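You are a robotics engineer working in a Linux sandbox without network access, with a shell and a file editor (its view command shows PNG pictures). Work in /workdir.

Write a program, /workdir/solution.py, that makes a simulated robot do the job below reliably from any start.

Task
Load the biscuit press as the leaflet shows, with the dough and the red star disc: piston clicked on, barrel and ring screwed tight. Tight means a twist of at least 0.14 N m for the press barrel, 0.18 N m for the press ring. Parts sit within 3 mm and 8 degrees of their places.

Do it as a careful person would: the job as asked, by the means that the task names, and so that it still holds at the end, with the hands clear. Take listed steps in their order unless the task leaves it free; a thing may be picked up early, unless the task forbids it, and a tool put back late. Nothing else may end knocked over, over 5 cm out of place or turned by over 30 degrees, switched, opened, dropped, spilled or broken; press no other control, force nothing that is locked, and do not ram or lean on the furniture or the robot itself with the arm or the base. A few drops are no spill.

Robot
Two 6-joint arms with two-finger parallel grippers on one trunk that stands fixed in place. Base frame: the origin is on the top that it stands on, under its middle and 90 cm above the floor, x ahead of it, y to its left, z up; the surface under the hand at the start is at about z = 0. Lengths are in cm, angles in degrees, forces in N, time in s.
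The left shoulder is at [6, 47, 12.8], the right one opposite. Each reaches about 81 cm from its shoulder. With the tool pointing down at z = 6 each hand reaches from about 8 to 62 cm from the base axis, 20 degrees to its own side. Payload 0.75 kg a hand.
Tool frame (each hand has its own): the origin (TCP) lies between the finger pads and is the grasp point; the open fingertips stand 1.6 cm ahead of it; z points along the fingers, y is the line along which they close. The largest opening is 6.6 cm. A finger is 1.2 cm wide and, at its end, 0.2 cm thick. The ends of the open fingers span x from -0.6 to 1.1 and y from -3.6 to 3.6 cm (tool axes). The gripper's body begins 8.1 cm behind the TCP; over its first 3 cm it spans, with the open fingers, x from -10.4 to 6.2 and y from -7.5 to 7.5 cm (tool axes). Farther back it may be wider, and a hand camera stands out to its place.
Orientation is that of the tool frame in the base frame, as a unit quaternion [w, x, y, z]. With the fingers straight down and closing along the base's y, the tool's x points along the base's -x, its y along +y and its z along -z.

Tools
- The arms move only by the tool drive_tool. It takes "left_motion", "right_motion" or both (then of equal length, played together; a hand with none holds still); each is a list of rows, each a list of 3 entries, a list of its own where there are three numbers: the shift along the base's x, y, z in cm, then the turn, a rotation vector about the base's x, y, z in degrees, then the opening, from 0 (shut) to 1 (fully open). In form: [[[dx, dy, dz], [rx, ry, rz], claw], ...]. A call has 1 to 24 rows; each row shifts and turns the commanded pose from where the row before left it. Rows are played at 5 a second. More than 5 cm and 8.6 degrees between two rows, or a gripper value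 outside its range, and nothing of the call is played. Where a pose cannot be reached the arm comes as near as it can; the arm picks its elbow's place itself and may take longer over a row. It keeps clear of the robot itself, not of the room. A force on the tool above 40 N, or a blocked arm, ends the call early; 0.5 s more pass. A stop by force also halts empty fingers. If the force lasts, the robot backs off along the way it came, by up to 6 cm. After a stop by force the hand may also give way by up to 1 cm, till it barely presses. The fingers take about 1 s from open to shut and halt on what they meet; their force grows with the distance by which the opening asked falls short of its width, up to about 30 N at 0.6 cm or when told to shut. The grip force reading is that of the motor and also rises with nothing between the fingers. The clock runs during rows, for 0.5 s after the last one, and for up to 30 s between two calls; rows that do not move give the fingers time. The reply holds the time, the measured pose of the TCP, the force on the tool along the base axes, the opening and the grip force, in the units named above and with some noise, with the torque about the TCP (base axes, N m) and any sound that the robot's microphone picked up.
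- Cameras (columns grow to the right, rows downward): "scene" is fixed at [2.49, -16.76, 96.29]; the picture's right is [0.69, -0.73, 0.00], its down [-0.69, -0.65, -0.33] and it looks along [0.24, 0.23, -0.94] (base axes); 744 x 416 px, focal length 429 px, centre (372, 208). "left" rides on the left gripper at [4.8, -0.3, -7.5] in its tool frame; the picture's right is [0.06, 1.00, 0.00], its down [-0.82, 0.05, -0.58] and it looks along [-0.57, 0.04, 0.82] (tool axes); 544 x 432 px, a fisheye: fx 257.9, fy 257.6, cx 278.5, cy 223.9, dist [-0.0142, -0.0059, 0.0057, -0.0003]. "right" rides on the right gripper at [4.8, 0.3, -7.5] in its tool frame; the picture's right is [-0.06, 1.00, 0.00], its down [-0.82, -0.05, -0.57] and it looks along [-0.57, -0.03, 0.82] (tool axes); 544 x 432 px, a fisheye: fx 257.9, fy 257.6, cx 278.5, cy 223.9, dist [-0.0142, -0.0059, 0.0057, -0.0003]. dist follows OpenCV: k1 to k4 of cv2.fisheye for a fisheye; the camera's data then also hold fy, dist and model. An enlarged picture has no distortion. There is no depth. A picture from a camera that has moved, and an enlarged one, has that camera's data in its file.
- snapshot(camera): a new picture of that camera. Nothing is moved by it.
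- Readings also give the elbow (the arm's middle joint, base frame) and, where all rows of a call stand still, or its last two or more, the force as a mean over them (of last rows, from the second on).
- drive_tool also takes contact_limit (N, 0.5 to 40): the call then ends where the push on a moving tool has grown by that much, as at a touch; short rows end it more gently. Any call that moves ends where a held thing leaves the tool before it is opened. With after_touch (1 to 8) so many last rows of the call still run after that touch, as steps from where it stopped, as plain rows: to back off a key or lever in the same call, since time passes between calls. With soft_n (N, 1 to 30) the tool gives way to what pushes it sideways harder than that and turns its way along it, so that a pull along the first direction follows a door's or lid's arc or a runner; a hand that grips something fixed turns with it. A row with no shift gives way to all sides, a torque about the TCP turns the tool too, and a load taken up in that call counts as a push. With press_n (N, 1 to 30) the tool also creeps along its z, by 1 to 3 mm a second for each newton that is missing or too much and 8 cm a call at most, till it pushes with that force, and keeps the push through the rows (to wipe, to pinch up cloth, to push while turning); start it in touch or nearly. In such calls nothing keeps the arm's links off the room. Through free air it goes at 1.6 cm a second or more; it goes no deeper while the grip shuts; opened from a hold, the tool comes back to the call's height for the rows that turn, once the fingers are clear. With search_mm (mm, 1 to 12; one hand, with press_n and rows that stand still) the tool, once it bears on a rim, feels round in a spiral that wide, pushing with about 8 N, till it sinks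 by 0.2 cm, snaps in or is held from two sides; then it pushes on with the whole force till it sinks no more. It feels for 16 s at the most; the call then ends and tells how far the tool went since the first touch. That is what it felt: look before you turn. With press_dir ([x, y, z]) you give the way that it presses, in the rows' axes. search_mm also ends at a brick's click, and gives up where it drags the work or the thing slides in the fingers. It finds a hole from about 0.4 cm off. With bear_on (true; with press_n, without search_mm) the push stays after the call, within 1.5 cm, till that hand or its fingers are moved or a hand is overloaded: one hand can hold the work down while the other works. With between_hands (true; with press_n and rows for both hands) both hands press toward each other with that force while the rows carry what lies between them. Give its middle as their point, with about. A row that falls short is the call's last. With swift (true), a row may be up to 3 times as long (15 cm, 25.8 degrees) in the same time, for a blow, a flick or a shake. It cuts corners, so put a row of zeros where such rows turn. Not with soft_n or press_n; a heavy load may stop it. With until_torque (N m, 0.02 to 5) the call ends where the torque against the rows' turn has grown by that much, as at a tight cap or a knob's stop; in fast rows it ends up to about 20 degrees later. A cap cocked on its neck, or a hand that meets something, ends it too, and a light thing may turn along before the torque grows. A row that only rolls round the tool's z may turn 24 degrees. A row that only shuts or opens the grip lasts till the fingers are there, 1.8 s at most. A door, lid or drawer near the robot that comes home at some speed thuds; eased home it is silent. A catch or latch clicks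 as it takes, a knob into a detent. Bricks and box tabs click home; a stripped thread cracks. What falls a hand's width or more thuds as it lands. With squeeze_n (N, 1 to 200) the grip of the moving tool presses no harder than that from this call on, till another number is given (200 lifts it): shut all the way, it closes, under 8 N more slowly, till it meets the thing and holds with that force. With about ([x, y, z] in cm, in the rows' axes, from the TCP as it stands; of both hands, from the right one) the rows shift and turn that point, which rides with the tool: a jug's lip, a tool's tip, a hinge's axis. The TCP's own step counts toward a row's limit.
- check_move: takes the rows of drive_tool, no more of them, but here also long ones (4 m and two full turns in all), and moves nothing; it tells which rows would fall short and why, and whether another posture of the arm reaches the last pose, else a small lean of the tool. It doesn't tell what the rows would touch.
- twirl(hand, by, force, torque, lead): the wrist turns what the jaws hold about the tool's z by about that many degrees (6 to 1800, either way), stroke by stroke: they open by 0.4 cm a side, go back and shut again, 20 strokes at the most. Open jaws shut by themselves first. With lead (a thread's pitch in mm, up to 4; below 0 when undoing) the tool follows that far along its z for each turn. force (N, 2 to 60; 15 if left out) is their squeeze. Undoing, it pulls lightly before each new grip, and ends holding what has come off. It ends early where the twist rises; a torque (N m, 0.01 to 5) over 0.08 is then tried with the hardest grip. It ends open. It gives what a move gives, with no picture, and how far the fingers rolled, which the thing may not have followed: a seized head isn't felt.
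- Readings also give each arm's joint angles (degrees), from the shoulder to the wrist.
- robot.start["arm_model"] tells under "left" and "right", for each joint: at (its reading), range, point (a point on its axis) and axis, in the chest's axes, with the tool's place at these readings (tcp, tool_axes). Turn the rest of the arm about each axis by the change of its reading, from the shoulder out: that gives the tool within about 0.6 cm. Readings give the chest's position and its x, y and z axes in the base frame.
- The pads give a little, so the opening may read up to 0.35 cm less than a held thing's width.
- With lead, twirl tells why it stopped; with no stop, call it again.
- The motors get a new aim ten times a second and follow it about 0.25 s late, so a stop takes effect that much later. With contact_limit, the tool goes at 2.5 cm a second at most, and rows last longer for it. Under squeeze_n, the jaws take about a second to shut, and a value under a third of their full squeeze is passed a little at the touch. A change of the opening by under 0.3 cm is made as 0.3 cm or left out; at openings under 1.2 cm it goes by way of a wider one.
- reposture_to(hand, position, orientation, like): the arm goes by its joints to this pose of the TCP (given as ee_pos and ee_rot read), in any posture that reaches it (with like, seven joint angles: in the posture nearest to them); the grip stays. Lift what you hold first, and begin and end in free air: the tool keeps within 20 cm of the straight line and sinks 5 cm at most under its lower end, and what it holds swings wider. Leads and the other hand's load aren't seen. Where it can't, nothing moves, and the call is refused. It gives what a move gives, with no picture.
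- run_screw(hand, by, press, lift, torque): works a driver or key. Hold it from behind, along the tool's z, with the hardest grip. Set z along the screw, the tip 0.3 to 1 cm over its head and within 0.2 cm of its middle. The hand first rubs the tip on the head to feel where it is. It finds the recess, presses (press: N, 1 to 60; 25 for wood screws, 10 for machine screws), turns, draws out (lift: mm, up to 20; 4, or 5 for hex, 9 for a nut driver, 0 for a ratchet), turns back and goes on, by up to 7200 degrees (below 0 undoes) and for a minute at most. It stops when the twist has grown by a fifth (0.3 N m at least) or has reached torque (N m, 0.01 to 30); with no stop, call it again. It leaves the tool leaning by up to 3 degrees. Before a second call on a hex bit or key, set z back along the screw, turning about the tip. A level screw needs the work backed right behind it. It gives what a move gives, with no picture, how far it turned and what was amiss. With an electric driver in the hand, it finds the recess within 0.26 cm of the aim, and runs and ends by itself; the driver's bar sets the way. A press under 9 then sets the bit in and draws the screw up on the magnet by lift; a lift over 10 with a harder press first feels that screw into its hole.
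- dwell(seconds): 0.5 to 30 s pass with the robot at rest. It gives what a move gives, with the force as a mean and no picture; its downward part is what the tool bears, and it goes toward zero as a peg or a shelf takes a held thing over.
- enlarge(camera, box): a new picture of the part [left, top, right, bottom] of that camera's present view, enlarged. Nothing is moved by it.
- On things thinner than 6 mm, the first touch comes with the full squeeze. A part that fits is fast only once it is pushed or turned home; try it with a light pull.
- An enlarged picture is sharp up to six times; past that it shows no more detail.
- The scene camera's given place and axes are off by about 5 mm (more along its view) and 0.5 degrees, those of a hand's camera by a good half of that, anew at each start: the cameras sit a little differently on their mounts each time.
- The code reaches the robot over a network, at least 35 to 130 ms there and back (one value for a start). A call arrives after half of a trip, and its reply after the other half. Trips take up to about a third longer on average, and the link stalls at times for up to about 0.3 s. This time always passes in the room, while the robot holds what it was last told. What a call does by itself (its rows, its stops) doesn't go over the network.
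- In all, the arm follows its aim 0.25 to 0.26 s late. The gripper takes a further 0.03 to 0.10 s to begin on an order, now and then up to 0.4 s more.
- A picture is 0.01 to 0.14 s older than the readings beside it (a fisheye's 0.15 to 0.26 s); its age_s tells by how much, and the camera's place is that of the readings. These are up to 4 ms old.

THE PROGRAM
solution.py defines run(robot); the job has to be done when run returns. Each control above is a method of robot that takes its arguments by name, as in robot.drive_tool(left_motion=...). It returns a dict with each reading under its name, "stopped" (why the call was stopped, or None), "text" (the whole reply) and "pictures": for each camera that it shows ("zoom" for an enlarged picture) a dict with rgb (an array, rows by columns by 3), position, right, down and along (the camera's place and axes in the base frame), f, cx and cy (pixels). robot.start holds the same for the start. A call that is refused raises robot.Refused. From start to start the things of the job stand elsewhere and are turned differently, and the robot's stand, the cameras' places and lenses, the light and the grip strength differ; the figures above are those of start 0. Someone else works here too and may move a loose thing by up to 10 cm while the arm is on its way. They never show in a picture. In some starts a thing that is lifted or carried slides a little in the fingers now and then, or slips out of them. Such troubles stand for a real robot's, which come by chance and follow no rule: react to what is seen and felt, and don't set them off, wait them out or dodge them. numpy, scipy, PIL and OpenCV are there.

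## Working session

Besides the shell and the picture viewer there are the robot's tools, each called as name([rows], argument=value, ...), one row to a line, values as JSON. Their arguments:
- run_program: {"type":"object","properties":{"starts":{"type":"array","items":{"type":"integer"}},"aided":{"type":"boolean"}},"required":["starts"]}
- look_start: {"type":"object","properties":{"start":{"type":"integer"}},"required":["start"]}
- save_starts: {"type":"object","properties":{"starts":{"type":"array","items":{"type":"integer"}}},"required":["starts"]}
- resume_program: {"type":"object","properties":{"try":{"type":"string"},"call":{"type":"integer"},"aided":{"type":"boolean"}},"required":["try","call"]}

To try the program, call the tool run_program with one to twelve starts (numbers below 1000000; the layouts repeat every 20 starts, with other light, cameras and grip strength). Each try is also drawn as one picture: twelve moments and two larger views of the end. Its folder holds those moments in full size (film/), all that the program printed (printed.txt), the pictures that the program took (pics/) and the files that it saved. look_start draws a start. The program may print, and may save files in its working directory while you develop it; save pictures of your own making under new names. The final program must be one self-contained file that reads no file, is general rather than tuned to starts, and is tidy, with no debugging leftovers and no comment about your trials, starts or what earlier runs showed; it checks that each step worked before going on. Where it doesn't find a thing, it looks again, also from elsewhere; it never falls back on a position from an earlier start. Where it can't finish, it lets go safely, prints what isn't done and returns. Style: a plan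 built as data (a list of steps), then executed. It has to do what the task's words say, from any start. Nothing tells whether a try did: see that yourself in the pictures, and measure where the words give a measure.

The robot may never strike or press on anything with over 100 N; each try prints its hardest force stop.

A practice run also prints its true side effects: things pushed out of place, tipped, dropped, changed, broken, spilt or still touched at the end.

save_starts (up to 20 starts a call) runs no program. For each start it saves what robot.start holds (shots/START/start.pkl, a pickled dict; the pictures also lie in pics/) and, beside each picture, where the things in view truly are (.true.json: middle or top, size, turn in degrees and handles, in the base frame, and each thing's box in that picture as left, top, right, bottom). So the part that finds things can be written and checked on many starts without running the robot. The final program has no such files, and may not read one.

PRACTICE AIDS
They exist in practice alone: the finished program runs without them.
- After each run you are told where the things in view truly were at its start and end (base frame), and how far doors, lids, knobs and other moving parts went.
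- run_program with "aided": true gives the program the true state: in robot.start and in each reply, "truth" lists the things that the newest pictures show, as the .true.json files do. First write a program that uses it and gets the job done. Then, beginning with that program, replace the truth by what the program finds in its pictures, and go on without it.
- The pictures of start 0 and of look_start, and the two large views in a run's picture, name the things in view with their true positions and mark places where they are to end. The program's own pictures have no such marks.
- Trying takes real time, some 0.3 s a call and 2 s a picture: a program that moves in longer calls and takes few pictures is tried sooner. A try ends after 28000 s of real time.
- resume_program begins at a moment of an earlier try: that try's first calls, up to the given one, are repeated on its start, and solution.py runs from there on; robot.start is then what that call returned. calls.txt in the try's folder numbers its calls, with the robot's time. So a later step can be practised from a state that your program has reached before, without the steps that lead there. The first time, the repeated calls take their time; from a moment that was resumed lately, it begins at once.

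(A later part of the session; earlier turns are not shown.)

run_program(starts=[5010,5011,5012,5013,5014,5015,5016,5017,5018,5019])

```text
start 5010: the program ran to its end; ended at 965 s after 775 calls; force stops 0; side effects: none; picture: runs/062_start5010/film.png
truly, at the start (base frame, cm): biscuit press head middle [19.0, -1.2, 4.4], turned -34.0 degrees; dough roll middle [30.8, -18.6, 4.3], turned -93.0 degrees; star disc middle [20.8, -18.1, 1.9], turned -93.0 degrees; press piston middle [26.6, 16.3, 1.3], turned -75.0 degrees; press barrel middle [35.0, 23.3, 6.4], turned -75.0 degrees; press ring middle [24.6, 23.4, 1.3], turned 155.0 degrees; press parts tray middle [30.2, 22.0, 0.6], turned -75.0 degrees; press disc tray middle [25.5, -23.1, 0.7], turned -93.0 degrees; bar disc middle [30.3, -28.2, 1.9], turned -93.0 degrees; flower disc middle [20.3, -27.7, 1.9], turned -93.0 degrees; biscuit press leaflet middle [58.9, 13.2, 13.3], turned -91.0 degrees
truly, at the end (base frame, cm): biscuit press head middle [19.6, -0.7, 4.4], turned 81.0 degrees; dough roll middle [19.6, -0.7, 13.2], turned 98.0 degrees; star disc middle [19.6, -0.8, 17.9], turned 87.0 degrees; press piston middle [19.6, -0.8, 8.4], turned -46.0 degrees; press barrel middle [19.6, -0.8, 12.0], turned -175.0 degrees; press ring middle [19.6, -0.8, 17.8], turned 119.0 degrees; flower disc middle [20.3, -27.7, 1.9], turned -93.0 degrees; bar disc middle [30.3, -28.2, 1.9], turned -93.0 degrees; press disc tray middle [25.5, -23.1, 0.7], turned -93.0 degrees; press parts tray middle [30.2, 22.0, 0.6], turned -75.0 degrees; chopping board middle [60.0, -37.0, 0.7], turned 90.0 degrees; biscuit press leaflet middle [58.9, 13.2, 13.3], turned -91.0 degrees
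put on the piston: the piston is not where it was
The press is loaded.

start 5011: the program ran to its end; ended at 861 s after 729 calls; force stops 0; side effects: none; picture: runs/062_start5011/film.png
truly, at the start (base frame, cm): biscuit press head middle [15.6, -3.0, 4.4], turned -173.0 degrees; dough roll middle [18.4, -17.1, 4.3], turned -43.0 degrees; star disc middle [11.8, -17.2, 1.9], turned -98.0 degrees; press piston middle [10.3, 15.1, 1.3], turned 89.0 degrees; press barrel middle [21.0, 19.0, 6.4], turned -90.0 degrees; press ring middle [11.0, 23.5, 1.3], turned -90.0 degrees; biscuit press leaflet middle [43.6, 8.6, 13.3], turned -78.0 degrees; bar disc middle [20.4, -28.1, 1.9], turned -98.0 degrees; press parts tray middle [16.0, 19.0, 0.6], turned -90.0 degrees; press disc tray middle [16.1, -22.6, 0.7], turned -98.0 degrees; flower disc middle [10.5, -26.7, 1.9], turned -98.0 degrees; chopping board middle [50.0, -37.0, 0.7], turned 90.0 degrees
truly, at the end (base frame, cm): biscuit press head middle [16.3, -1.7, 4.4], turned 69.0 degrees; dough roll middle [16.3, -1.9, 13.2], turned -64.0 degrees; star disc middle [16.3, -1.8, 17.9], turned -130.0 degrees; press piston middle [16.3, -1.8, 8.4], turned -58.0 degrees; press barrel middle [16.3, -1.8, 12.0], turned -44.0 degrees; press ring middle [16.3, -1.8, 17.8], turned 64.0 degrees; bar disc middle [20.4, -28.1, 1.9], turned -98.0 degrees; flower disc middle [10.5, -26.7, 1.9], turned -98.0 degrees; press disc tray middle [16.1, -22.7, 0.7], turned -98.0 degrees; press parts tray middle [16.0, 19.0, 0.6], turned -90.0 degrees; chopping board middle [50.0, -37.0, 0.7], turned 90.0 degrees; biscuit press leaflet middle [43.6, 8.6, 13.3], turned -78.0 degrees
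The press is loaded.

start 5012: the program ran to its end; ended at 934 s after 816 calls; force stops 0; side effects: none; picture: runs/062_start5012/film.png
truly, at the start (base frame, cm): biscuit press head middle [21.1, -8.2, 4.4], turned 153.0 degrees; dough roll middle [27.0, -23.4, 4.3], turned 49.0 degrees; star disc middle [18.6, -22.5, 1.9], turned -99.0 degrees; press piston middle [19.7, 11.7, 1.3], turned -8.0 degrees; press barrel middle [26.0, 14.0, 6.4], turned -90.0 degrees; press ring middle [17.8, 20.2, 1.3], turned 136.0 degrees; biscuit press leaflet middle [53.8, 3.7, 13.3], turned -95.0 degrees; press parts tray middle [21.0, 14.0, 0.6], turned -90.0 degrees; bar disc middle [27.0, -33.5, 1.9], turned -99.0 degrees; press disc tray middle [22.8, -28.0, 0.7], turned -99.0 degrees; flower disc middle [17.1, -31.9, 1.9], turned -99.0 degrees; chopping board middle [55.0, -42.0, 0.7], turned 90.0 degrees
truly, at the end (base frame, cm): biscuit press head middle [21.4, -7.4, 4.4], turned 129.0 degrees; dough roll middle [21.3, -7.6, 13.2], turned 58.0 degrees; star disc middle [21.4, -7.5, 17.9], turned -107.0 degrees; press piston middle [21.4, -7.4, 8.4], turned -81.0 degrees; press barrel middle [21.4, -7.4, 12.0], turned -47.0 degrees; press ring middle [21.4, -7.4, 17.8], turned -33.0 degrees; bar disc middle [27.0, -33.5, 1.9], turned -99.0 degrees; flower disc middle [17.1, -31.9, 1.9], turned -99.0 degrees; press disc tray middle [22.8, -28.0, 0.7], turned -99.0 degrees; press parts tray middle [20.8, 14.6, 0.6], turned -91.0 degrees; chopping board middle [55.0, -42.0, 0.7], turned 90.0 degrees
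truly, parts that move: label drawer slides from 0 (shut) to 240 (open) mm: 0 at the start, 0 to 0 on the way, 0 at the end
put on the barrel: stopped in row 9 (left hand): the held thing left the tool; the commanded pose is now the measured one
The press is loaded.

start 5013: the program ran to its end; ended at 851 s after 792 calls; force stops 0; side effects: none; picture: runs/062_start5013/film.png
truly, at the start (base frame, cm): biscuit press head middle [20.1, -0.6, 4.4], turned 168.0 degrees; dough roll middle [25.9, -19.1, 4.3], turned -154.0 degrees; star disc middle [17.9, -17.6, 1.9], turned -100.0 degrees; press piston middle [24.5, 12.9, 1.3], turned 161.0 degrees; press barrel middle [29.7, 21.0, 6.4], turned -79.0 degrees; press ring middle [19.0, 23.5, 1.3], turned -79.0 degrees; press parts tray middle [24.8, 20.1, 0.6], turned -79.0 degrees; bar disc middle [26.1, -28.8, 1.9], turned -100.0 degrees; press disc tray middle [22.0, -23.2, 0.7], turned -100.0 degrees; biscuit press leaflet middle [54.7, 10.1, 13.3], turned -97.0 degrees; flower disc middle [16.3, -27.1, 1.9], turned -100.0 degrees; chopping board middle [55.0, -37.0, 0.7], turned 90.0 degrees
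truly, at the end (base frame, cm): biscuit press head middle [21.6, 1.5, 4.4], turned 82.0 degrees; dough roll middle [21.8, 1.3, 13.2], turned 164.0 degrees; star disc middle [21.7, 1.4, 17.9], turned -156.0 degrees; press piston middle [21.6, 1.4, 8.4], turned 15.0 degrees; press barrel middle [21.6, 1.4, 12.0], turned -5.0 degrees; press ring middle [21.6, 1.4, 17.8], turned 32.0 degrees; bar disc middle [26.1, -28.8, 1.9], turned -100.0 degrees; flower disc middle [16.3, -27.1, 1.9], turned -100.0 degrees; press disc tray middle [22.0, -23.2, 0.7], turned -100.0 degrees; press parts tray middle [24.8, 20.1, 0.6], turned -79.0 degrees; chopping board middle [55.0, -37.0, 0.7], turned 90.0 degrees; biscuit press leaflet middle [54.7, 10.1, 13.3], turned -97.0 degrees
The press is loaded.

start 5014: the program ran to its end; ended at 835 s after 713 calls; force stops 0; side effects: none; picture: runs/062_start5014/film.png
truly, at the start (base frame, cm): biscuit press head middle [18.5, 0.5, 4.4], turned -45.0 degrees; dough roll middle [23.3, -18.3, 4.3], turned 171.0 degrees; star disc middle [17.1, -17.1, 1.9], turned -106.0 degrees; press piston middle [18.0, 17.4, 1.3], turned -85.0 degrees; press barrel middle [27.5, 22.8, 6.4], turned -85.0 degrees; press ring middle [19.3, 25.5, 1.3], turned -9.0 degrees; biscuit press leaflet middle [48.8, 7.7, 13.3], turned -97.0 degrees; press parts tray middle [22.6, 22.4, 0.6], turned -85.0 degrees; bar disc middle [24.0, -29.1, 1.9], turned -106.0 degrees; press disc tray middle [20.6, -23.1, 0.7], turned -106.0 degrees; flower disc middle [14.4, -26.3, 1.9], turned -106.0 degrees; chopping board middle [55.0, -37.0, 0.7], turned 90.0 degrees
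truly, at the end (base frame, cm): biscuit press head middle [17.8, -0.2, 4.4], turned -149.0 degrees; dough roll middle [17.7, -0.3, 13.2], turned 133.0 degrees; star disc middle [17.7, -0.2, 17.9], turned -155.0 degrees; press piston middle [17.8, -0.2, 8.4], turned -156.0 degrees; press barrel middle [17.8, -0.2, 12.0], turned -88.0 degrees; press ring middle [17.8, -0.2, 17.8], turned 100.0 degrees; bar disc middle [24.0, -29.1, 1.9], turned -106.0 degrees; flower disc middle [14.4, -26.3, 1.9], turned -106.0 degrees; press parts tray middle [22.6, 22.4, 0.6], turned -85.0 degrees; press disc tray middle [20.6, -23.1, 0.7], turned -106.0 degrees; chopping board middle [55.0, -37.0, 0.7], turned 90.0 degrees; biscuit press leaflet middle [48.8, 7.7, 13.3], turned -97.0 degrees
The press is loaded.

start 5015: the program ran to its end; ended at 775 s after 692 calls; force stops 0; side effects: none; picture: runs/062_start5015/film.png
truly, at the start (base frame, cm): biscuit press head middle [30.5, -8.6, 4.4], turned 70.0 degrees; dough roll middle [36.0, -23.2, 4.3], turned -90.0 degrees; star disc middle [26.0, -23.2, 1.9], turned -90.0 degrees; press piston middle [29.3, 10.4, 1.3], turned -109.0 degrees; press barrel middle [38.2, 14.1, 6.4], turned -91.0 degrees; press ring middle [28.3, 18.8, 1.3], turned -91.0 degrees; press parts tray middle [33.2, 14.2, 0.6], turned -91.0 degrees; press disc tray middle [31.0, -28.0, 0.7], turned -90.0 degrees; flower disc middle [26.0, -32.8, 1.9], turned -90.0 degrees; bar disc middle [36.0, -32.8, 1.9], turned -90.0 degrees; biscuit press leaflet middle [59.5, 1.3, 13.3], turned -81.0 degrees
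truly, at the end (base frame, cm): biscuit press head middle [30.7, -8.6, 4.4], turned 12.0 degrees; dough roll middle [30.6, -8.6, 13.2], turned -101.0 degrees; star disc middle [30.6, -8.7, 17.9], turned -108.0 degrees; press piston middle [30.7, -8.6, 8.4], turned -176.0 degrees; press barrel middle [30.7, -8.6, 12.0], turned 14.0 degrees; press ring middle [30.7, -8.6, 17.8], turned -10.0 degrees; flower disc middle [26.0, -32.8, 1.9], turned -90.0 degrees; bar disc middle [36.0, -32.8, 1.9], turned -90.0 degrees; press disc tray middle [31.0, -28.0, 0.7], turned -90.0 degrees; press parts tray middle [33.2, 14.2, 0.6], turned -91.0 degrees
truly, parts that move: label drawer slides from 0 (shut) to 240 (open) mm: 0 at the start, 0 to 0 on the way, 0 at the end
The press is loaded.

start 5016: the program ran to its end; ended at 910 s after 747 calls; force stops 0; side effects: none; picture: runs/062_start5016/film.png
truly, at the start (base frame, cm): biscuit press head middle [28.0, -6.8, 4.4], turned -140.0 degrees; dough roll middle [31.6, -23.4, 4.3], turned -89.0 degrees; star disc middle [21.6, -23.5, 1.9], turned -89.0 degrees; press piston middle [24.2, 9.1, 1.3], turned -72.0 degrees; press barrel middle [34.8, 14.7, 6.4], turned -92.0 degrees; press ring middle [25.0, 19.6, 1.3], turned -92.0 degrees; press parts tray middle [29.8, 14.9, 0.6], turned -92.0 degrees; bar disc middle [31.7, -32.9, 1.9], turned -89.0 degrees; press disc tray middle [26.7, -28.2, 0.7], turned -89.0 degrees; flower disc middle [21.7, -33.1, 1.9], turned -89.0 degrees; biscuit press leaflet middle [62.6, 1.6, 13.3], turned -89.0 degrees; chopping board middle [60.0, -42.0, 0.7], turned 90.0 degrees
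truly, at the end (base frame, cm): biscuit press head middle [26.7, -5.9, 4.4], turned 143.0 degrees; dough roll middle [26.8, -5.9, 13.2], turned -104.0 degrees; star disc middle [26.7, -5.9, 17.9], turned -120.0 degrees; press piston middle [26.7, -5.9, 8.4], turned -152.0 degrees; press barrel middle [26.7, -5.9, 12.0], turned -22.0 degrees; press ring middle [26.7, -5.9, 17.8], turned 5.0 degrees; flower disc middle [21.7, -33.1, 1.9], turned -89.0 degrees; bar disc middle [31.7, -32.9, 1.9], turned -89.0 degrees; press disc tray middle [26.7, -28.2, 0.7], turned -89.0 degrees; press parts tray middle [29.8, 14.9, 0.6], turned -92.0 degrees; chopping board middle [60.0, -42.0, 0.7], turned 90.0 degrees
truly, parts that move: label drawer slides from 0 (shut) to 240 (open) mm: 0 at the start, 0 to 0 on the way, 0 at the end
put on the disc: the disc does not sit right
The press is loaded.

start 5017: the program ran to its end; ended at 990 s after 854 calls; force stops 0; side effects: none; picture: runs/062_start5017/film.png
truly, at the start (base frame, cm): biscuit press head middle [22.7, 0.1, 4.4], turned -128.0 degrees; dough roll middle [35.5, -20.1, 4.3], turned 7.0 degrees; star disc middle [25.8, -18.2, 1.9], turned -90.0 degrees; press piston middle [28.6, 13.7, 1.3], turned 62.0 degrees; press barrel middle [36.0, 19.3, 6.4], turned -87.0 degrees; press ring middle [24.0, 24.4, 1.3], turned 108.0 degrees; press parts tray middle [31.0, 19.1, 0.6], turned -87.0 degrees; press disc tray middle [30.8, -23.0, 0.7], turned -90.0 degrees; bar disc middle [35.7, -27.9, 1.9], turned -90.0 degrees; flower disc middle [25.7, -27.8, 1.9], turned -90.0 degrees; biscuit press leaflet middle [63.5, 7.7, 13.3], turned -94.0 degrees
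truly, at the end (base frame, cm): biscuit press head middle [21.1, -0.8, 4.4], turned -80.0 degrees; dough roll middle [21.3, -0.8, 13.2], turned 171.0 degrees; star disc middle [21.1, -0.6, 17.9], turned 52.0 degrees; press piston middle [21.1, -0.7, 8.4], turned 65.0 degrees; press barrel middle [21.1, -0.7, 12.0], turned 97.0 degrees; press ring middle [21.1, -0.7, 17.8], turned 36.0 degrees; flower disc middle [25.7, -27.8, 1.9], turned -90.0 degrees; bar disc middle [35.7, -27.9, 1.9], turned -90.0 degrees; press disc tray middle [30.8, -23.0, 0.7], turned -90.0 degrees; press parts tray middle [30.9, 19.3, 0.6], turned -87.0 degrees
The press is loaded.

start 5018: the program ran to its end; ended at 855 s after 735 calls; force stops 0; side effects: none; picture: runs/062_start5018/film.png
truly, at the start (base frame, cm): biscuit press head middle [25.6, -4.8, 4.4], turned 137.0 degrees; dough roll middle [28.2, -24.0, 4.3], turned -20.0 degrees; star disc middle [20.7, -23.1, 1.9], turned -94.0 degrees; press piston middle [26.2, 10.7, 1.3], turned -71.0 degrees; press barrel middle [34.1, 18.2, 6.4], turned -71.0 degrees; press ring middle [22.8, 17.5, 1.3], turned 60.0 degrees; press parts tray middle [29.4, 16.6, 0.6], turned -71.0 degrees; press disc tray middle [25.4, -28.2, 0.7], turned -94.0 degrees; bar disc middle [30.0, -33.4, 1.9], turned -94.0 degrees; flower disc middle [20.0, -32.6, 1.9], turned -94.0 degrees; biscuit press leaflet middle [62.2, 1.4, 13.3], turned -89.0 degrees
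truly, at the end (base frame, cm): biscuit press head middle [25.3, -4.6, 4.4], turned 34.0 degrees; dough roll middle [25.2, -4.7, 13.2], turned -81.0 degrees; star disc middle [25.3, -4.6, 17.9], turned -173.0 degrees; press piston middle [25.3, -4.6, 8.4], turned 162.0 degrees; press barrel middle [25.3, -4.6, 12.0], turned -23.0 degrees; press ring middle [25.3, -4.6, 17.8], turned 121.0 degrees; flower disc middle [20.0, -32.6, 1.9], turned -94.0 degrees; bar disc middle [30.0, -33.4, 1.9], turned -94.0 degrees; press disc tray middle [25.4, -28.2, 0.7], turned -94.0 degrees; press parts tray middle [29.4, 16.6, 0.6], turned -71.0 degrees; chopping board middle [60.0, -42.0, 0.7], turned 90.0 degrees
The press is loaded.

start 5019: the program ran to its end; ended at 881 s after 722 calls; force stops 0; side effects: none; picture: runs/062_start5019/film.png
truly, at the start (base frame, cm): biscuit press head middle [24.6, 8.3, 4.4], turned -124.0 degrees; dough roll middle [31.2, -8.3, 4.3], turned -93.0 degrees; star disc middle [21.2, -7.8, 1.9], turned -93.0 degrees; press piston middle [23.6, 25.3, 1.3], turned -88.0 degrees; press barrel middle [33.5, 30.1, 6.4], turned -88.0 degrees; press ring middle [23.3, 34.3, 1.3], turned -88.0 degrees; press disc tray middle [26.0, -12.8, 0.7], turned -93.0 degrees; bar disc middle [30.7, -17.9, 1.9], turned -93.0 degrees; flower disc middle [20.7, -17.4, 1.9], turned -93.0 degrees; press parts tray middle [28.5, 30.0, 0.6], turned -88.0 degrees; biscuit press leaflet middle [57.4, 18.1, 13.3], turned -76.0 degrees
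truly, at the end (base frame, cm): biscuit press head middle [23.8, 7.8, 4.4], turned 165.0 degrees; dough roll middle [23.9, 7.9, 13.2], turned -112.0 degrees; star disc middle [23.8, 7.8, 17.9], turned -111.0 degrees; press piston middle [23.9, 7.8, 8.4], turned -114.0 degrees; press barrel middle [23.9, 7.8, 12.0], turned -12.0 degrees; press ring middle [23.9, 7.8, 17.8], turned 10.0 degrees; press parts tray middle [28.5, 30.0, 0.6], turned -88.0 degrees; flower disc middle [20.7, -17.4, 1.9], turned -93.0 degrees; bar disc middle [30.7, -17.9, 1.9], turned -93.0 degrees; press disc tray middle [26.0, -12.8, 0.7], turned -93.0 degrees; biscuit press leaflet middle [57.4, 18.1, 13.3], turned -76.0 degrees; chopping board middle [60.0, -27.0, 0.7], turned 90.0 degrees; tea towel middle [49.9, -63.0, 0.3], its own corners [[61.1, -72.1, 0.1], [61.2, -71.4, 0.3], [60.3, -71.6, 0.5], [60.1, -71.9, 0.6]], 26% lying open
The press is loaded.
```

View /workdir/runs/062_start5016/film.png

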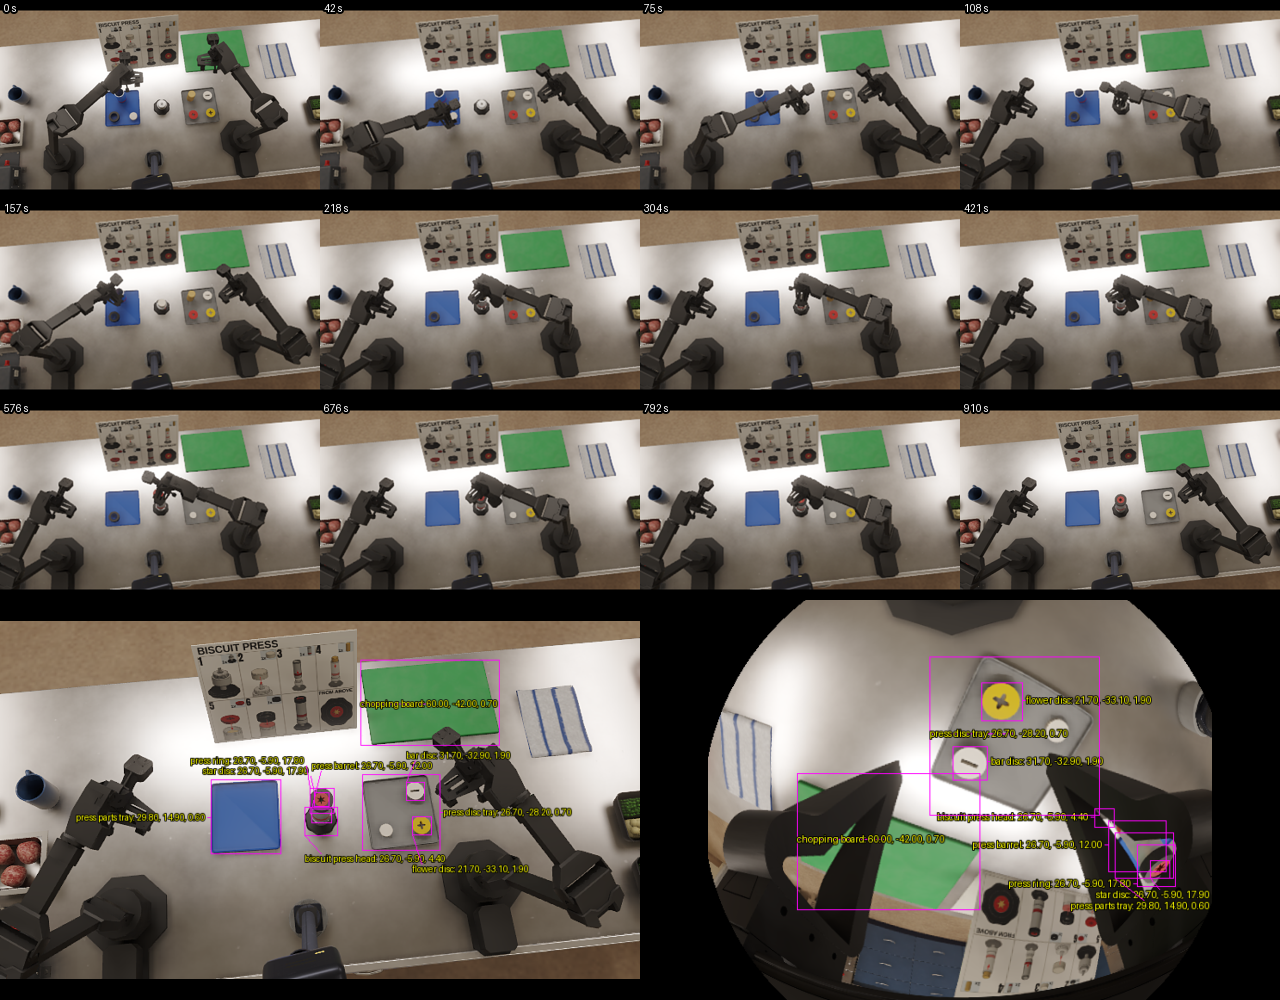

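run_program(starts=[5020,5021,5022,5023,5024,5025,5026,5027,5028,5029])

```text
start 5020: the program ran to its end; ended at 844 s after 715 calls; force stops 0; side effects: none; picture: runs/063_start5020/film.png
truly, at the start (base frame, cm): biscuit press head middle [22.4, -5.9, 4.4], turned -99.0 degrees; dough roll middle [32.5, -17.3, 4.3], turned -34.0 degrees; star disc middle [26.0, -18.2, 1.9], turned -90.0 degrees; press piston middle [24.5, 14.5, 1.3], turned 100.0 degrees; press barrel middle [36.1, 19.9, 6.4], turned -89.0 degrees; press ring middle [27.5, 23.1, 1.3], turned -107.0 degrees; press disc tray middle [31.0, -23.0, 0.7], turned -90.0 degrees; bar disc middle [36.0, -27.8, 1.9], turned -90.0 degrees; flower disc middle [26.0, -27.8, 1.9], turned -90.0 degrees; press parts tray middle [31.1, 19.8, 0.6], turned -89.0 degrees; biscuit press leaflet middle [59.2, 11.5, 13.3], turned -88.0 degrees
truly, at the end (base frame, cm): biscuit press head middle [20.5, -5.5, 4.4], turned -154.0 degrees; dough roll middle [20.6, -5.7, 13.2], turned -43.0 degrees; star disc middle [20.5, -5.6, 17.9], turned -119.0 degrees; press piston middle [20.6, -5.5, 8.4], turned 12.0 degrees; press barrel middle [20.6, -5.5, 12.0], turned 2.0 degrees; press ring middle [20.6, -5.5, 17.8], turned 32.0 degrees; flower disc middle [26.0, -27.8, 1.9], turned -90.0 degrees; bar disc middle [36.0, -27.8, 1.9], turned -90.0 degrees; press disc tray middle [31.0, -23.0, 0.7], turned -90.0 degrees; press parts tray middle [31.1, 19.8, 0.6], turned -89.0 degrees
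put on the piston: the piston is not where it was
The press is loaded.

start 5021: the program ran to its end; ended at 1086 s after 956 calls; force stops 0; side effects: none; picture: runs/063_start5021/film.png
truly, at the start (base frame, cm): biscuit press head middle [13.9, -2.2, 4.4], turned -75.0 degrees; dough roll middle [22.3, -18.2, 4.3], turned 18.0 degrees; star disc middle [16.0, -18.2, 1.9], turned -90.0 degrees; press piston middle [20.2, 16.2, 1.3], turned 17.0 degrees; press barrel middle [28.1, 21.6, 6.4], turned -102.0 degrees; press ring middle [17.7, 25.0, 1.3], turned -170.0 degrees; bar disc middle [26.0, -27.8, 1.9], turned -90.0 degrees; press disc tray middle [21.0, -23.0, 0.7], turned -90.0 degrees; biscuit press leaflet middle [50.2, 8.4, 13.3], turned -92.0 degrees; flower disc middle [16.0, -27.8, 1.9], turned -90.0 degrees; press parts tray middle [23.2, 22.6, 0.6], turned -102.0 degrees; chopping board middle [55.0, -37.0, 0.7], turned 90.0 degrees
truly, at the end (base frame, cm): biscuit press head middle [14.6, -1.4, 4.4], turned -128.0 degrees; dough roll middle [14.6, -1.5, 13.2], turned -2.0 degrees; star disc middle [14.6, -1.4, 17.9], turned -122.0 degrees; press piston middle [14.6, -1.4, 8.4], turned -2.0 degrees; press barrel middle [14.6, -1.4, 12.0], turned -73.0 degrees; press ring middle [14.6, -1.4, 17.8], turned -49.0 degrees; bar disc middle [26.0, -27.8, 1.9], turned -90.0 degrees; flower disc middle [16.0, -27.8, 1.9], turned -90.0 degrees; press parts tray middle [23.2, 22.7, 0.6], turned -102.0 degrees; press disc tray middle [21.0, -23.0, 0.7], turned -90.0 degrees; chopping board middle [55.0, -37.0, 0.7], turned 90.0 degrees; biscuit press leaflet middle [50.2, 8.4, 13.3], turned -92.0 degrees
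truly, parts that move: label drawer slides from 0 (shut) to 240 (open) mm: 0 at the start, 0 to 0 on the way, 0 at the end; scoop drawer slides from 0 (shut) to 240 (open) mm: 0 at the start, 0 to 0 on the way, 0 at the end
put on the barrel: stopped in row 3 (left hand): the held thing left the tool; the commanded pose is now the measured one
put on the barrel: stopped in row 2 (left hand): the held thing left the tool; the commanded pose is now the measured one
put on the barrel: stopped in row 6 (left hand): the held thing left the tool; the commanded pose is now the measured one
put on the barrel: the barrel does not sit right
The press is loaded.

start 5022: the program ran to its end; ended at 826 s after 724 calls; force stops 0; side effects: none; picture: runs/063_start5022/film.png
truly, at the start (base frame, cm): biscuit press head middle [18.0, -5.0, 4.4], turned 51.0 degrees; dough roll middle [24.3, -25.7, 4.3], turned -4.0 degrees; star disc middle [16.0, -23.2, 1.9], turned -90.0 degrees; press piston middle [20.2, 11.9, 1.3], turned 11.0 degrees; press barrel middle [27.3, 17.2, 6.4], turned -70.0 degrees; press ring middle [16.4, 18.1, 1.3], turned -70.0 degrees; biscuit press leaflet middle [50.3, 5.8, 13.3], turned -80.0 degrees; bar disc middle [26.0, -32.8, 1.9], turned -90.0 degrees; press parts tray middle [22.6, 15.5, 0.6], turned -70.0 degrees; press disc tray middle [21.0, -28.0, 0.7], turned -90.0 degrees; flower disc middle [16.0, -32.8, 1.9], turned -90.0 degrees; chopping board middle [55.0, -42.0, 0.7], turned 90.0 degrees
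truly, at the end (base frame, cm): biscuit press head middle [16.5, -5.7, 4.4], turned -13.0 degrees; dough roll middle [16.3, -5.9, 13.2], turned -10.0 degrees; star disc middle [16.5, -5.8, 17.9], turned -113.0 degrees; press piston middle [16.5, -5.7, 8.4], turned -94.0 degrees; press barrel middle [16.5, -5.7, 12.0], turned 24.0 degrees; press ring middle [16.5, -5.7, 17.8], turned 29.0 degrees; bar disc middle [26.0, -32.8, 1.9], turned -90.0 degrees; flower disc middle [16.0, -32.8, 1.9], turned -90.0 degrees; press disc tray middle [21.0, -28.0, 0.7], turned -90.0 degrees; press parts tray middle [22.6, 15.5, 0.6], turned -70.0 degrees; chopping board middle [55.0, -42.0, 0.7], turned 90.0 degrees; biscuit press leaflet middle [50.3, 5.8, 13.3], turned -80.0 degrees
truly, parts that move: label drawer slides from 0 (shut) to 240 (open) mm: 0 at the start, 0 to 0 on the way, 0 at the end
The press is loaded.

start 5023: the program ran to its end; ended at 793 s after 703 calls; force stops 0; side effects: none; picture: runs/063_start5023/film.png
truly, at the start (base frame, cm): biscuit press head middle [18.4, 0.6, 4.4], turned 19.0 degrees; dough roll middle [29.5, -13.9, 4.3], turned -43.0 degrees; star disc middle [21.0, -13.2, 1.9], turned -90.0 degrees; press piston middle [25.0, 18.0, 1.3], turned 3.0 degrees; press barrel middle [30.8, 24.8, 6.4], turned -82.0 degrees; press ring middle [18.6, 29.4, 1.3], turned -65.0 degrees; bar disc middle [31.0, -22.8, 1.9], turned -90.0 degrees; press disc tray middle [26.0, -18.0, 0.7], turned -90.0 degrees; press parts tray middle [25.9, 24.1, 0.6], turned -82.0 degrees; flower disc middle [21.0, -22.8, 1.9], turned -90.0 degrees; biscuit press leaflet middle [60.3, 11.2, 13.3], turned -89.0 degrees; chopping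 board middle [60.0, -32.0, 0.7], turned 90.0 degrees
truly, at the end (base frame, cm): biscuit press head middle [18.3, 0.7, 4.4], turned -107.0 degrees; dough roll middle [18.5, 0.6, 13.2], turned -51.0 degrees; star disc middle [18.3, 0.8, 17.9], turned -120.0 degrees; press piston middle [18.3, 0.8, 8.4], turned -179.0 degrees; press barrel middle [18.3, 0.8, 12.0], turned -61.0 degrees; press ring middle [18.3, 0.8, 17.8], turned 51.0 degrees; flower disc middle [21.0, -22.8, 1.9], turned -90.0 degrees; bar disc middle [31.0, -22.8, 1.9], turned -90.0 degrees; press parts tray middle [25.8, 24.2, 0.6], turned -82.0 degrees; press disc tray middle [26.0, -18.0, 0.7], turned -90.0 degrees; chopping board middle [60.0, -32.0, 0.7], turned 90.0 degrees
The press is loaded.

start 5024: the program ran to its end; ended at 855 s after 752 calls; force stops 0; side effects: none; picture: runs/063_start5024/film.png
truly, at the start (base frame, cm): biscuit press head middle [22.7, -3.4, 4.4], turned -21.0 degrees; dough roll middle [23.9, -17.6, 4.3], turned 177.0 degrees; star disc middle [16.0, -18.2, 1.9], turned -90.0 degrees; press piston middle [12.6, 16.3, 1.3], turned -125.0 degrees; press barrel middle [25.6, 19.2, 6.4], turned -99.0 degrees; press ring middle [18.8, 26.4, 1.3], turned 0.0 degrees; biscuit press leaflet middle [45.1, 11.1, 13.3], turned -93.0 degrees; bar disc middle [26.0, -27.8, 1.9], turned -90.0 degrees; press disc tray middle [21.0, -23.0, 0.7], turned -90.0 degrees; press parts tray middle [20.7, 20.0, 0.6], turned -99.0 degrees; flower disc middle [16.0, -27.8, 1.9], turned -90.0 degrees; chopping board middle [55.0, -37.0, 0.7], turned 90.0 degrees
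truly, at the end (base frame, cm): biscuit press head middle [22.0, -3.0, 4.4], turned -73.0 degrees; dough roll middle [22.1, -3.0, 13.2], turned 173.0 degrees; star disc middle [22.0, -2.9, 17.9], turned -105.0 degrees; press piston middle [22.0, -2.9, 8.4], turned -170.0 degrees; press barrel middle [22.0, -2.9, 12.0], turned -47.0 degrees; press ring middle [22.0, -2.9, 17.8], turned -167.0 degrees; bar disc middle [26.0, -27.8, 1.9], turned -90.0 degrees; flower disc middle [16.0, -27.8, 1.9], turned -90.0 degrees; press disc tray middle [21.0, -23.0, 0.7], turned -90.0 degrees; press parts tray middle [20.7, 20.0, 0.6], turned -99.0 degrees; biscuit press leaflet middle [45.1, 11.1, 13.3], turned -93.0 degrees; chopping board middle [55.0, -37.0, 0.7], turned 90.0 degrees
truly, parts that move: label drawer slides from 0 (shut) to 240 (open) mm: 0 at the start, 0 to 0 on the way, 0 at the end; scoop drawer slides from 0 (shut) to 240 (open) mm: 0 at the start, 0 to 0 on the way, 0 at the end
The press is loaded.

start 5025: the program ran to its end; ended at 844 s after 727 calls; force stops 0; side effects: none; picture: runs/063_start5025/film.png
truly, at the start (base frame, cm): biscuit press head middle [18.0, 0.9, 4.4], turned 111.0 degrees; dough roll middle [27.9, -14.6, 4.3], turned -112.0 degrees; star disc middle [21.0, -13.2, 1.9], turned -90.0 degrees; press piston middle [20.4, 18.4, 1.3], turned -34.0 degrees; press barrel middle [31.8, 26.2, 6.4], turned -86.0 degrees; press ring middle [21.5, 30.0, 1.3], turned -86.0 degrees; bar disc middle [31.0, -22.8, 1.9], turned -90.0 degrees; press parts tray middle [26.8, 25.9, 0.6], turned -86.0 degrees; press disc tray middle [26.0, -18.0, 0.7], turned -90.0 degrees; flower disc middle [21.0, -22.8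, 1.9], turned -90.0 degrees; biscuit press leaflet middle [57.3, 11.7, 13.3], turned -91.0 degrees; chopping board middle [60.0, -32.0, 0.7], turned 90.0 degrees
truly, at the end (base frame, cm): biscuit press head middle [21.1, 1.8, 4.4], turned -25.0 degrees; dough roll middle [20.8, 1.8, 13.2], turned -169.0 degrees; star disc middle [21.0, 1.8, 17.9], turned -156.0 degrees; press piston middle [21.1, 1.8, 8.4], turned 176.0 degrees; press barrel middle [21.1, 1.8, 12.0], turned -79.0 degrees; press ring middle [21.1, 1.8, 17.8], turned -26.0 degrees; flower disc middle [21.0, -22.8, 1.9], turned -90.0 degrees; press parts tray middle [26.8, 25.9, 0.6], turned -86.0 degrees; bar disc middle [31.0, -22.8, 1.9], turned -90.0 degrees; press disc tray middle [26.0, -18.0, 0.7], turned -90.0 degrees; chopping board middle [60.0, -32.0, 0.7], turned 90.0 degrees; biscuit press leaflet middle [57.3, 11.7, 13.3], turned -91.0 degrees
The press is loaded.

start 5026: the program ran to its end; ended at 820 s after 703 calls; force stops 0; side effects: none; picture: runs/063_start5026/film.png
truly, at the start (base frame, cm): biscuit press head middle [19.7, -4.3, 4.4], turned 17.0 degrees; dough roll middle [31.4, -27.6, 4.3], turned -89.0 degrees; star disc middle [21.1, -22.1, 1.9], turned -103.0 degrees; press piston middle [20.6, 12.3, 1.3], turned -17.0 degrees; press barrel middle [31.0, 14.0, 6.4], turned -90.0 degrees; press ring middle [22.0, 20.3, 1.3], turned 143.0 degrees; biscuit press leaflet middle [53.7, 8.6, 13.3], turned -91.0 degrees; press parts tray middle [26.0, 14.0, 0.6], turned -90.0 degrees; press disc tray middle [24.9, -27.8, 0.7], turned -103.0 degrees; bar disc middle [28.7, -33.6, 1.9], turned -103.0 degrees; flower disc middle [19.0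, -31.4, 1.9], turned -103.0 degrees
truly, at the end (base frame, cm): biscuit press head middle [19.7, -4.4, 4.4], turned -92.0 degrees; dough roll middle [19.5, -4.2, 13.2], turned -113.0 degrees; star disc middle [19.7, -4.3, 17.9], turned -149.0 degrees; press piston middle [19.7, -4.3, 8.4], turned -134.0 degrees; press barrel middle [19.7, -4.3, 12.0], turned -40.0 degrees; press ring middle [19.7, -4.3, 17.8], turned -99.0 degrees; bar disc middle [28.7, -33.6, 1.9], turned -103.0 degrees; flower disc middle [19.0, -31.4, 1.9], turned -103.0 degrees; press disc tray middle [24.9, -27.8, 0.7], turned -103.0 degrees; press parts tray middle [25.9, 14.2, 0.6], turned -90.0 degrees; biscuit press leaflet middle [53.7, 8.6, 13.3], turned -91.0 degrees; chopping board middle [60.0, -42.0, 0.7], turned 90.0 degrees
The press is loaded.

start 5027: the program ran to its end; ended at 908 s after 791 calls; force stops 0; side effects: none; picture: runs/063_start5027/film.png
truly, at the start (base frame, cm): biscuit press head middle [23.2, 2.7, 4.4], turned 46.0 degrees; dough roll middle [27.9, -13.0, 4.3], turned 121.0 degrees; star disc middle [21.1, -12.9, 1.9], turned -97.0 degrees; press piston middle [25.9, 19.5, 1.3], turned -10.0 degrees; press barrel middle [32.5, 25.7, 6.4], turned -87.0 degrees; press ring middle [22.3, 29.7, 1.3], turned -87.0 degrees; biscuit press leaflet middle [51.9, 14.6, 13.3], turned -85.0 degrees; press parts tray middle [27.5, 25.5, 0.6], turned -87.0 degrees; press disc tray middle [25.5, -18.2, 0.7], turned -97.0 degrees; bar disc middle [29.9, -23.6, 1.9], turned -97.0 degrees; flower disc middle [20.0, -22.4, 1.9], turned -97.0 degrees
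truly, at the end (base frame, cm): biscuit press head middle [23.3, 2.1, 4.4], turned -33.0 degrees; dough roll middle [23.2, 2.1, 13.2], turned 120.0 degrees; star disc middle [23.2, 2.1, 17.9], turned -93.0 degrees; press piston middle [23.2, 2.1, 8.4], turned -148.0 degrees; press barrel middle [23.2, 2.1, 12.0], turned -32.0 degrees; press ring middle [23.2, 2.1, 17.8], turned 65.0 degrees; bar disc middle [29.9, -23.6, 1.9], turned -97.0 degrees; flower disc middle [20.0, -22.4, 1.9], turned -97.0 degrees; press parts tray middle [27.5, 25.5, 0.6], turned -87.0 degrees; press disc tray middle [25.5, -18.2, 0.7], turned -97.0 degrees; biscuit press leaflet middle [51.9, 14.6, 13.3], turned -85.0 degrees; chopping board middle [60.0, -32.0, 0.7], turned 90.0 degrees
put on the disc: the disc does not sit right
The press is loaded.

start 5028: the program ran to its end; ended at 834 s after 729 calls; force stops 0; side effects: none; picture: runs/063_start5028/film.png
truly, at the start (base frame, cm): biscuit press head middle [24.2, -9.9, 4.4], turned 41.0 degrees; dough roll middle [36.0, -23.2, 4.3], turned -90.0 degrees; star disc middle [26.0, -23.2, 1.9], turned -90.0 degrees; press piston middle [33.9, 8.2, 1.3], turned 35.0 degrees; press barrel middle [38.8, 14.8, 6.4], turned -96.0 degrees; press ring middle [29.3, 20.3, 1.3], turned -96.0 degrees; bar disc middle [36.0, -32.8, 1.9], turned -90.0 degrees; flower disc middle [26.0, -32.8, 1.9], turned -90.0 degrees; press disc tray middle [31.0, -28.0, 0.7], turned -90.0 degrees; press parts tray middle [33.8, 15.3, 0.6], turned -96.0 degrees; biscuit press leaflet middle [65.9, 4.3, 13.3], turned -99.0 degrees; chopping board middle [65.0, -42.0, 0.7], turned 90.0 degrees
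truly, at the end (base frame, cm): biscuit press head middle [24.4, -10.6, 4.4], turned -2.0 degrees; dough roll middle [24.3, -10.6, 13.2], turned -76.0 degrees; star disc middle [24.4, -10.6, 17.9], turned -93.0 degrees; press piston middle [24.4, -10.6, 8.4], turned -70.0 degrees; press barrel middle [24.4, -10.6, 12.0], turned 15.0 degrees; press ring middle [24.4, -10.6, 17.8], turned 76.0 degrees; flower disc middle [26.0, -32.8, 1.9], turned -90.0 degrees; bar disc middle [36.0, -32.8, 1.9], turned -90.0 degrees; press disc tray middle [31.0, -28.0, 0.7], turned -90.0 degrees; press parts tray middle [34.2, 15.2, 0.6], turned -95.0 degrees
truly, parts that move: label drawer slides from 0 (shut) to 240 (open) mm: 0 at the start, 0 to 0 on the way, 0 at the end
The press is loaded.

start 5029: the program ran to its end; ended at 1122 s after 942 calls; force stops 0; side effects: none; picture: runs/063_start5029/film.png
truly, at the start (base frame, cm): biscuit press head middle [27.3, 1.3, 4.4], turned 129.0 degrees; dough roll middle [29.7, -15.2, 4.3], turned -167.0 degrees; star disc middle [20.8, -14.2, 1.9], turned -81.0 degrees; press piston middle [21.0, 19.5, 1.3], turned -90.0 degrees; press barrel middle [31.0, 24.0, 6.4], turned -90.0 degrees; press ring middle [21.0, 28.5, 1.3], turned -90.0 degrees; biscuit press leaflet middle [51.3, 16.3, 13.3], turned -95.0 degrees; press parts tray middle [26.0, 24.0, 0.6], turned -90.0 degrees; press disc tray middle [26.5, -18.2, 0.7], turned -81.0 degrees; bar disc middle [32.3, -22.1, 1.9], turned -81.0 degrees; flower disc middle [22.4, -23.7, 1.9], turned -81.0 degrees
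truly, at the end (base frame, cm): biscuit press head middle [28.0, 3.0, 4.4], turned -37.0 degrees; dough roll middle [27.9, 3.1, 13.2], turned 92.0 degrees; star disc middle [27.9, 3.1, 17.9], turned 160.0 degrees; press piston middle [27.9, 3.0, 8.4], turned 160.0 degrees; press barrel middle [27.9, 3.0, 12.0], turned 26.0 degrees; press ring middle [27.9, 3.0, 17.8], turned -25.0 degrees; flower disc middle [22.4, -23.7, 1.9], turned -81.0 degrees; bar disc middle [32.3, -22.1, 1.9], turned -81.0 degrees; press parts tray middle [26.0, 24.0, 0.6], turned -90.0 degrees; press disc tray middle [26.5, -18.2, 0.7], turned -81.0 degrees; biscuit press leaflet middle [51.3, 16.3, 13.3], turned -95.0 degrees; chopping board middle [60.0, -32.0, 0.7], turned 90.0 degrees
put on the barrel: stopped in row 3 (left hand): the held thing left the tool; the commanded pose is now the measured one
The press is loaded.
```

View /workdir/runs/063_start5021/film.png

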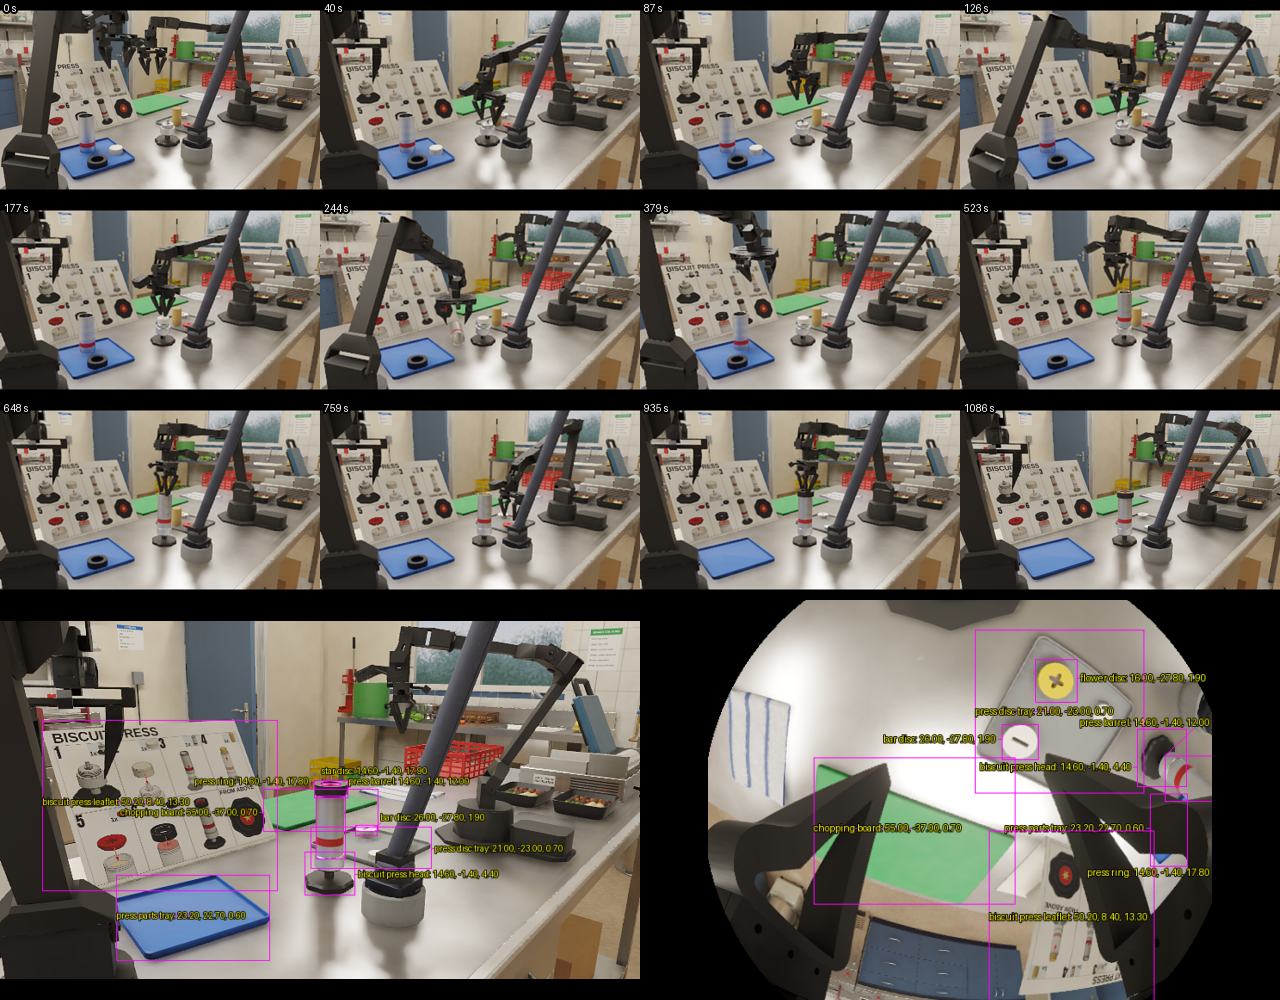

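```bash
cd /workdir && cmp solution.py old/final062/solution.py && cmp solution.py runs/063_start5029/solution.py && echo same; grep -n "#" solution.py | cut -c1-150; grep -niE "trial|start [0-9]|debug|earlier run|truth|TODO" solution.py; cat runs/06[23]_start*/printed.txt | sort | uniq -c | sort -rn | cut -c1-150
```

```text
same
10:# Lengths are in cm, angles in degrees, forces in N and twists in N m.
20:# ---------------------------------------------------------------- geometry
115:# ------------------------------------------------------------------ shapes
265:# The flat parts upside down. The first ring of each is an edge that the upright part does not show.
276:# ------------------------------------------------------------------ vision
311:# match: how well the edges that should show do show; seen: their share of all the edges that face the camera.
419:# Colours by their lowest and highest brightness, green and blue; all against the table's grey and the last two
420:# against red.
427:# Where each part shows its colours: (colour, radius, z).
436:# The same for parts that have fallen on their side.
503:# ----------------------------------------------------------- the estimates
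547:# ------------------------------------------------------------------ an arm
554:    REACH = 59.0  # from the shoulder to the wrist
555:    TOUCH = 8.0   # a bearing that the joints' friction alone does not give
578:    # readings
617:    # kinematics
673:    # looking
706:    # moving
823:# ----------------------------------------------------------------- the job
825:# floor: about how high its foot is at first; grip: the fingertips' height on it; width: the opening when it is held;
826:# squeeze: the grip's force; fall: how far it sinks when let go; rest and seat: its foot's height on the press after
827:# that and at the end; slack: how far off it may seem without being caught on a rim; twist: what counts as tight.
839:TURNING_GRIPS = {"piston": 1.1, "disc": 0.1, "ring": 1.15}  # the fingertips' height on a flat part that is overturned
840:DRAG = 2.3  # how far it is drawn, on its edge, to tip it over
845:BARRED = 100.0  # the cost of what cannot be done
902:        self.known = {}    # how the loose things whose places are known are turned; the head stands for the press
903:        self.lost = {}     # where to look first for the others
904:        self.spots = {}    # where each thing stood when it was first seen
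905:        self.fitted = {}   # the heights of the parts on the press
906:        self.snags = []    # where the fingertips were when they met something
907:        self.tried = []    # the part, the arm and the lean of each try at putting a part on
920:    # what stands where
996:    # looking
1138:    # getting about
1193:    # choosing
1275:    # handling
1463:    # the steps
     20 The press is loaded.
      2 put on the piston: the piston is not where it was
      2 put on the disc: the disc does not sit right
      2 put on the barrel: stopped in row 3 (left hand): the held thing left the tool; the commanded pose is now the measured one
      1 put on the barrel: the barrel does not sit right
      1 put on the barrel: stopped in row 9 (left hand): the held thing left the tool; the commanded pose is now the measured one
      1 put on the barrel: stopped in row 6 (left hand): the held thing left the tool; the commanded pose is now the measured one
      1 put on the barrel: stopped in row 2 (left hand): the held thing left the tool; the commanded pose is now the measured one
```

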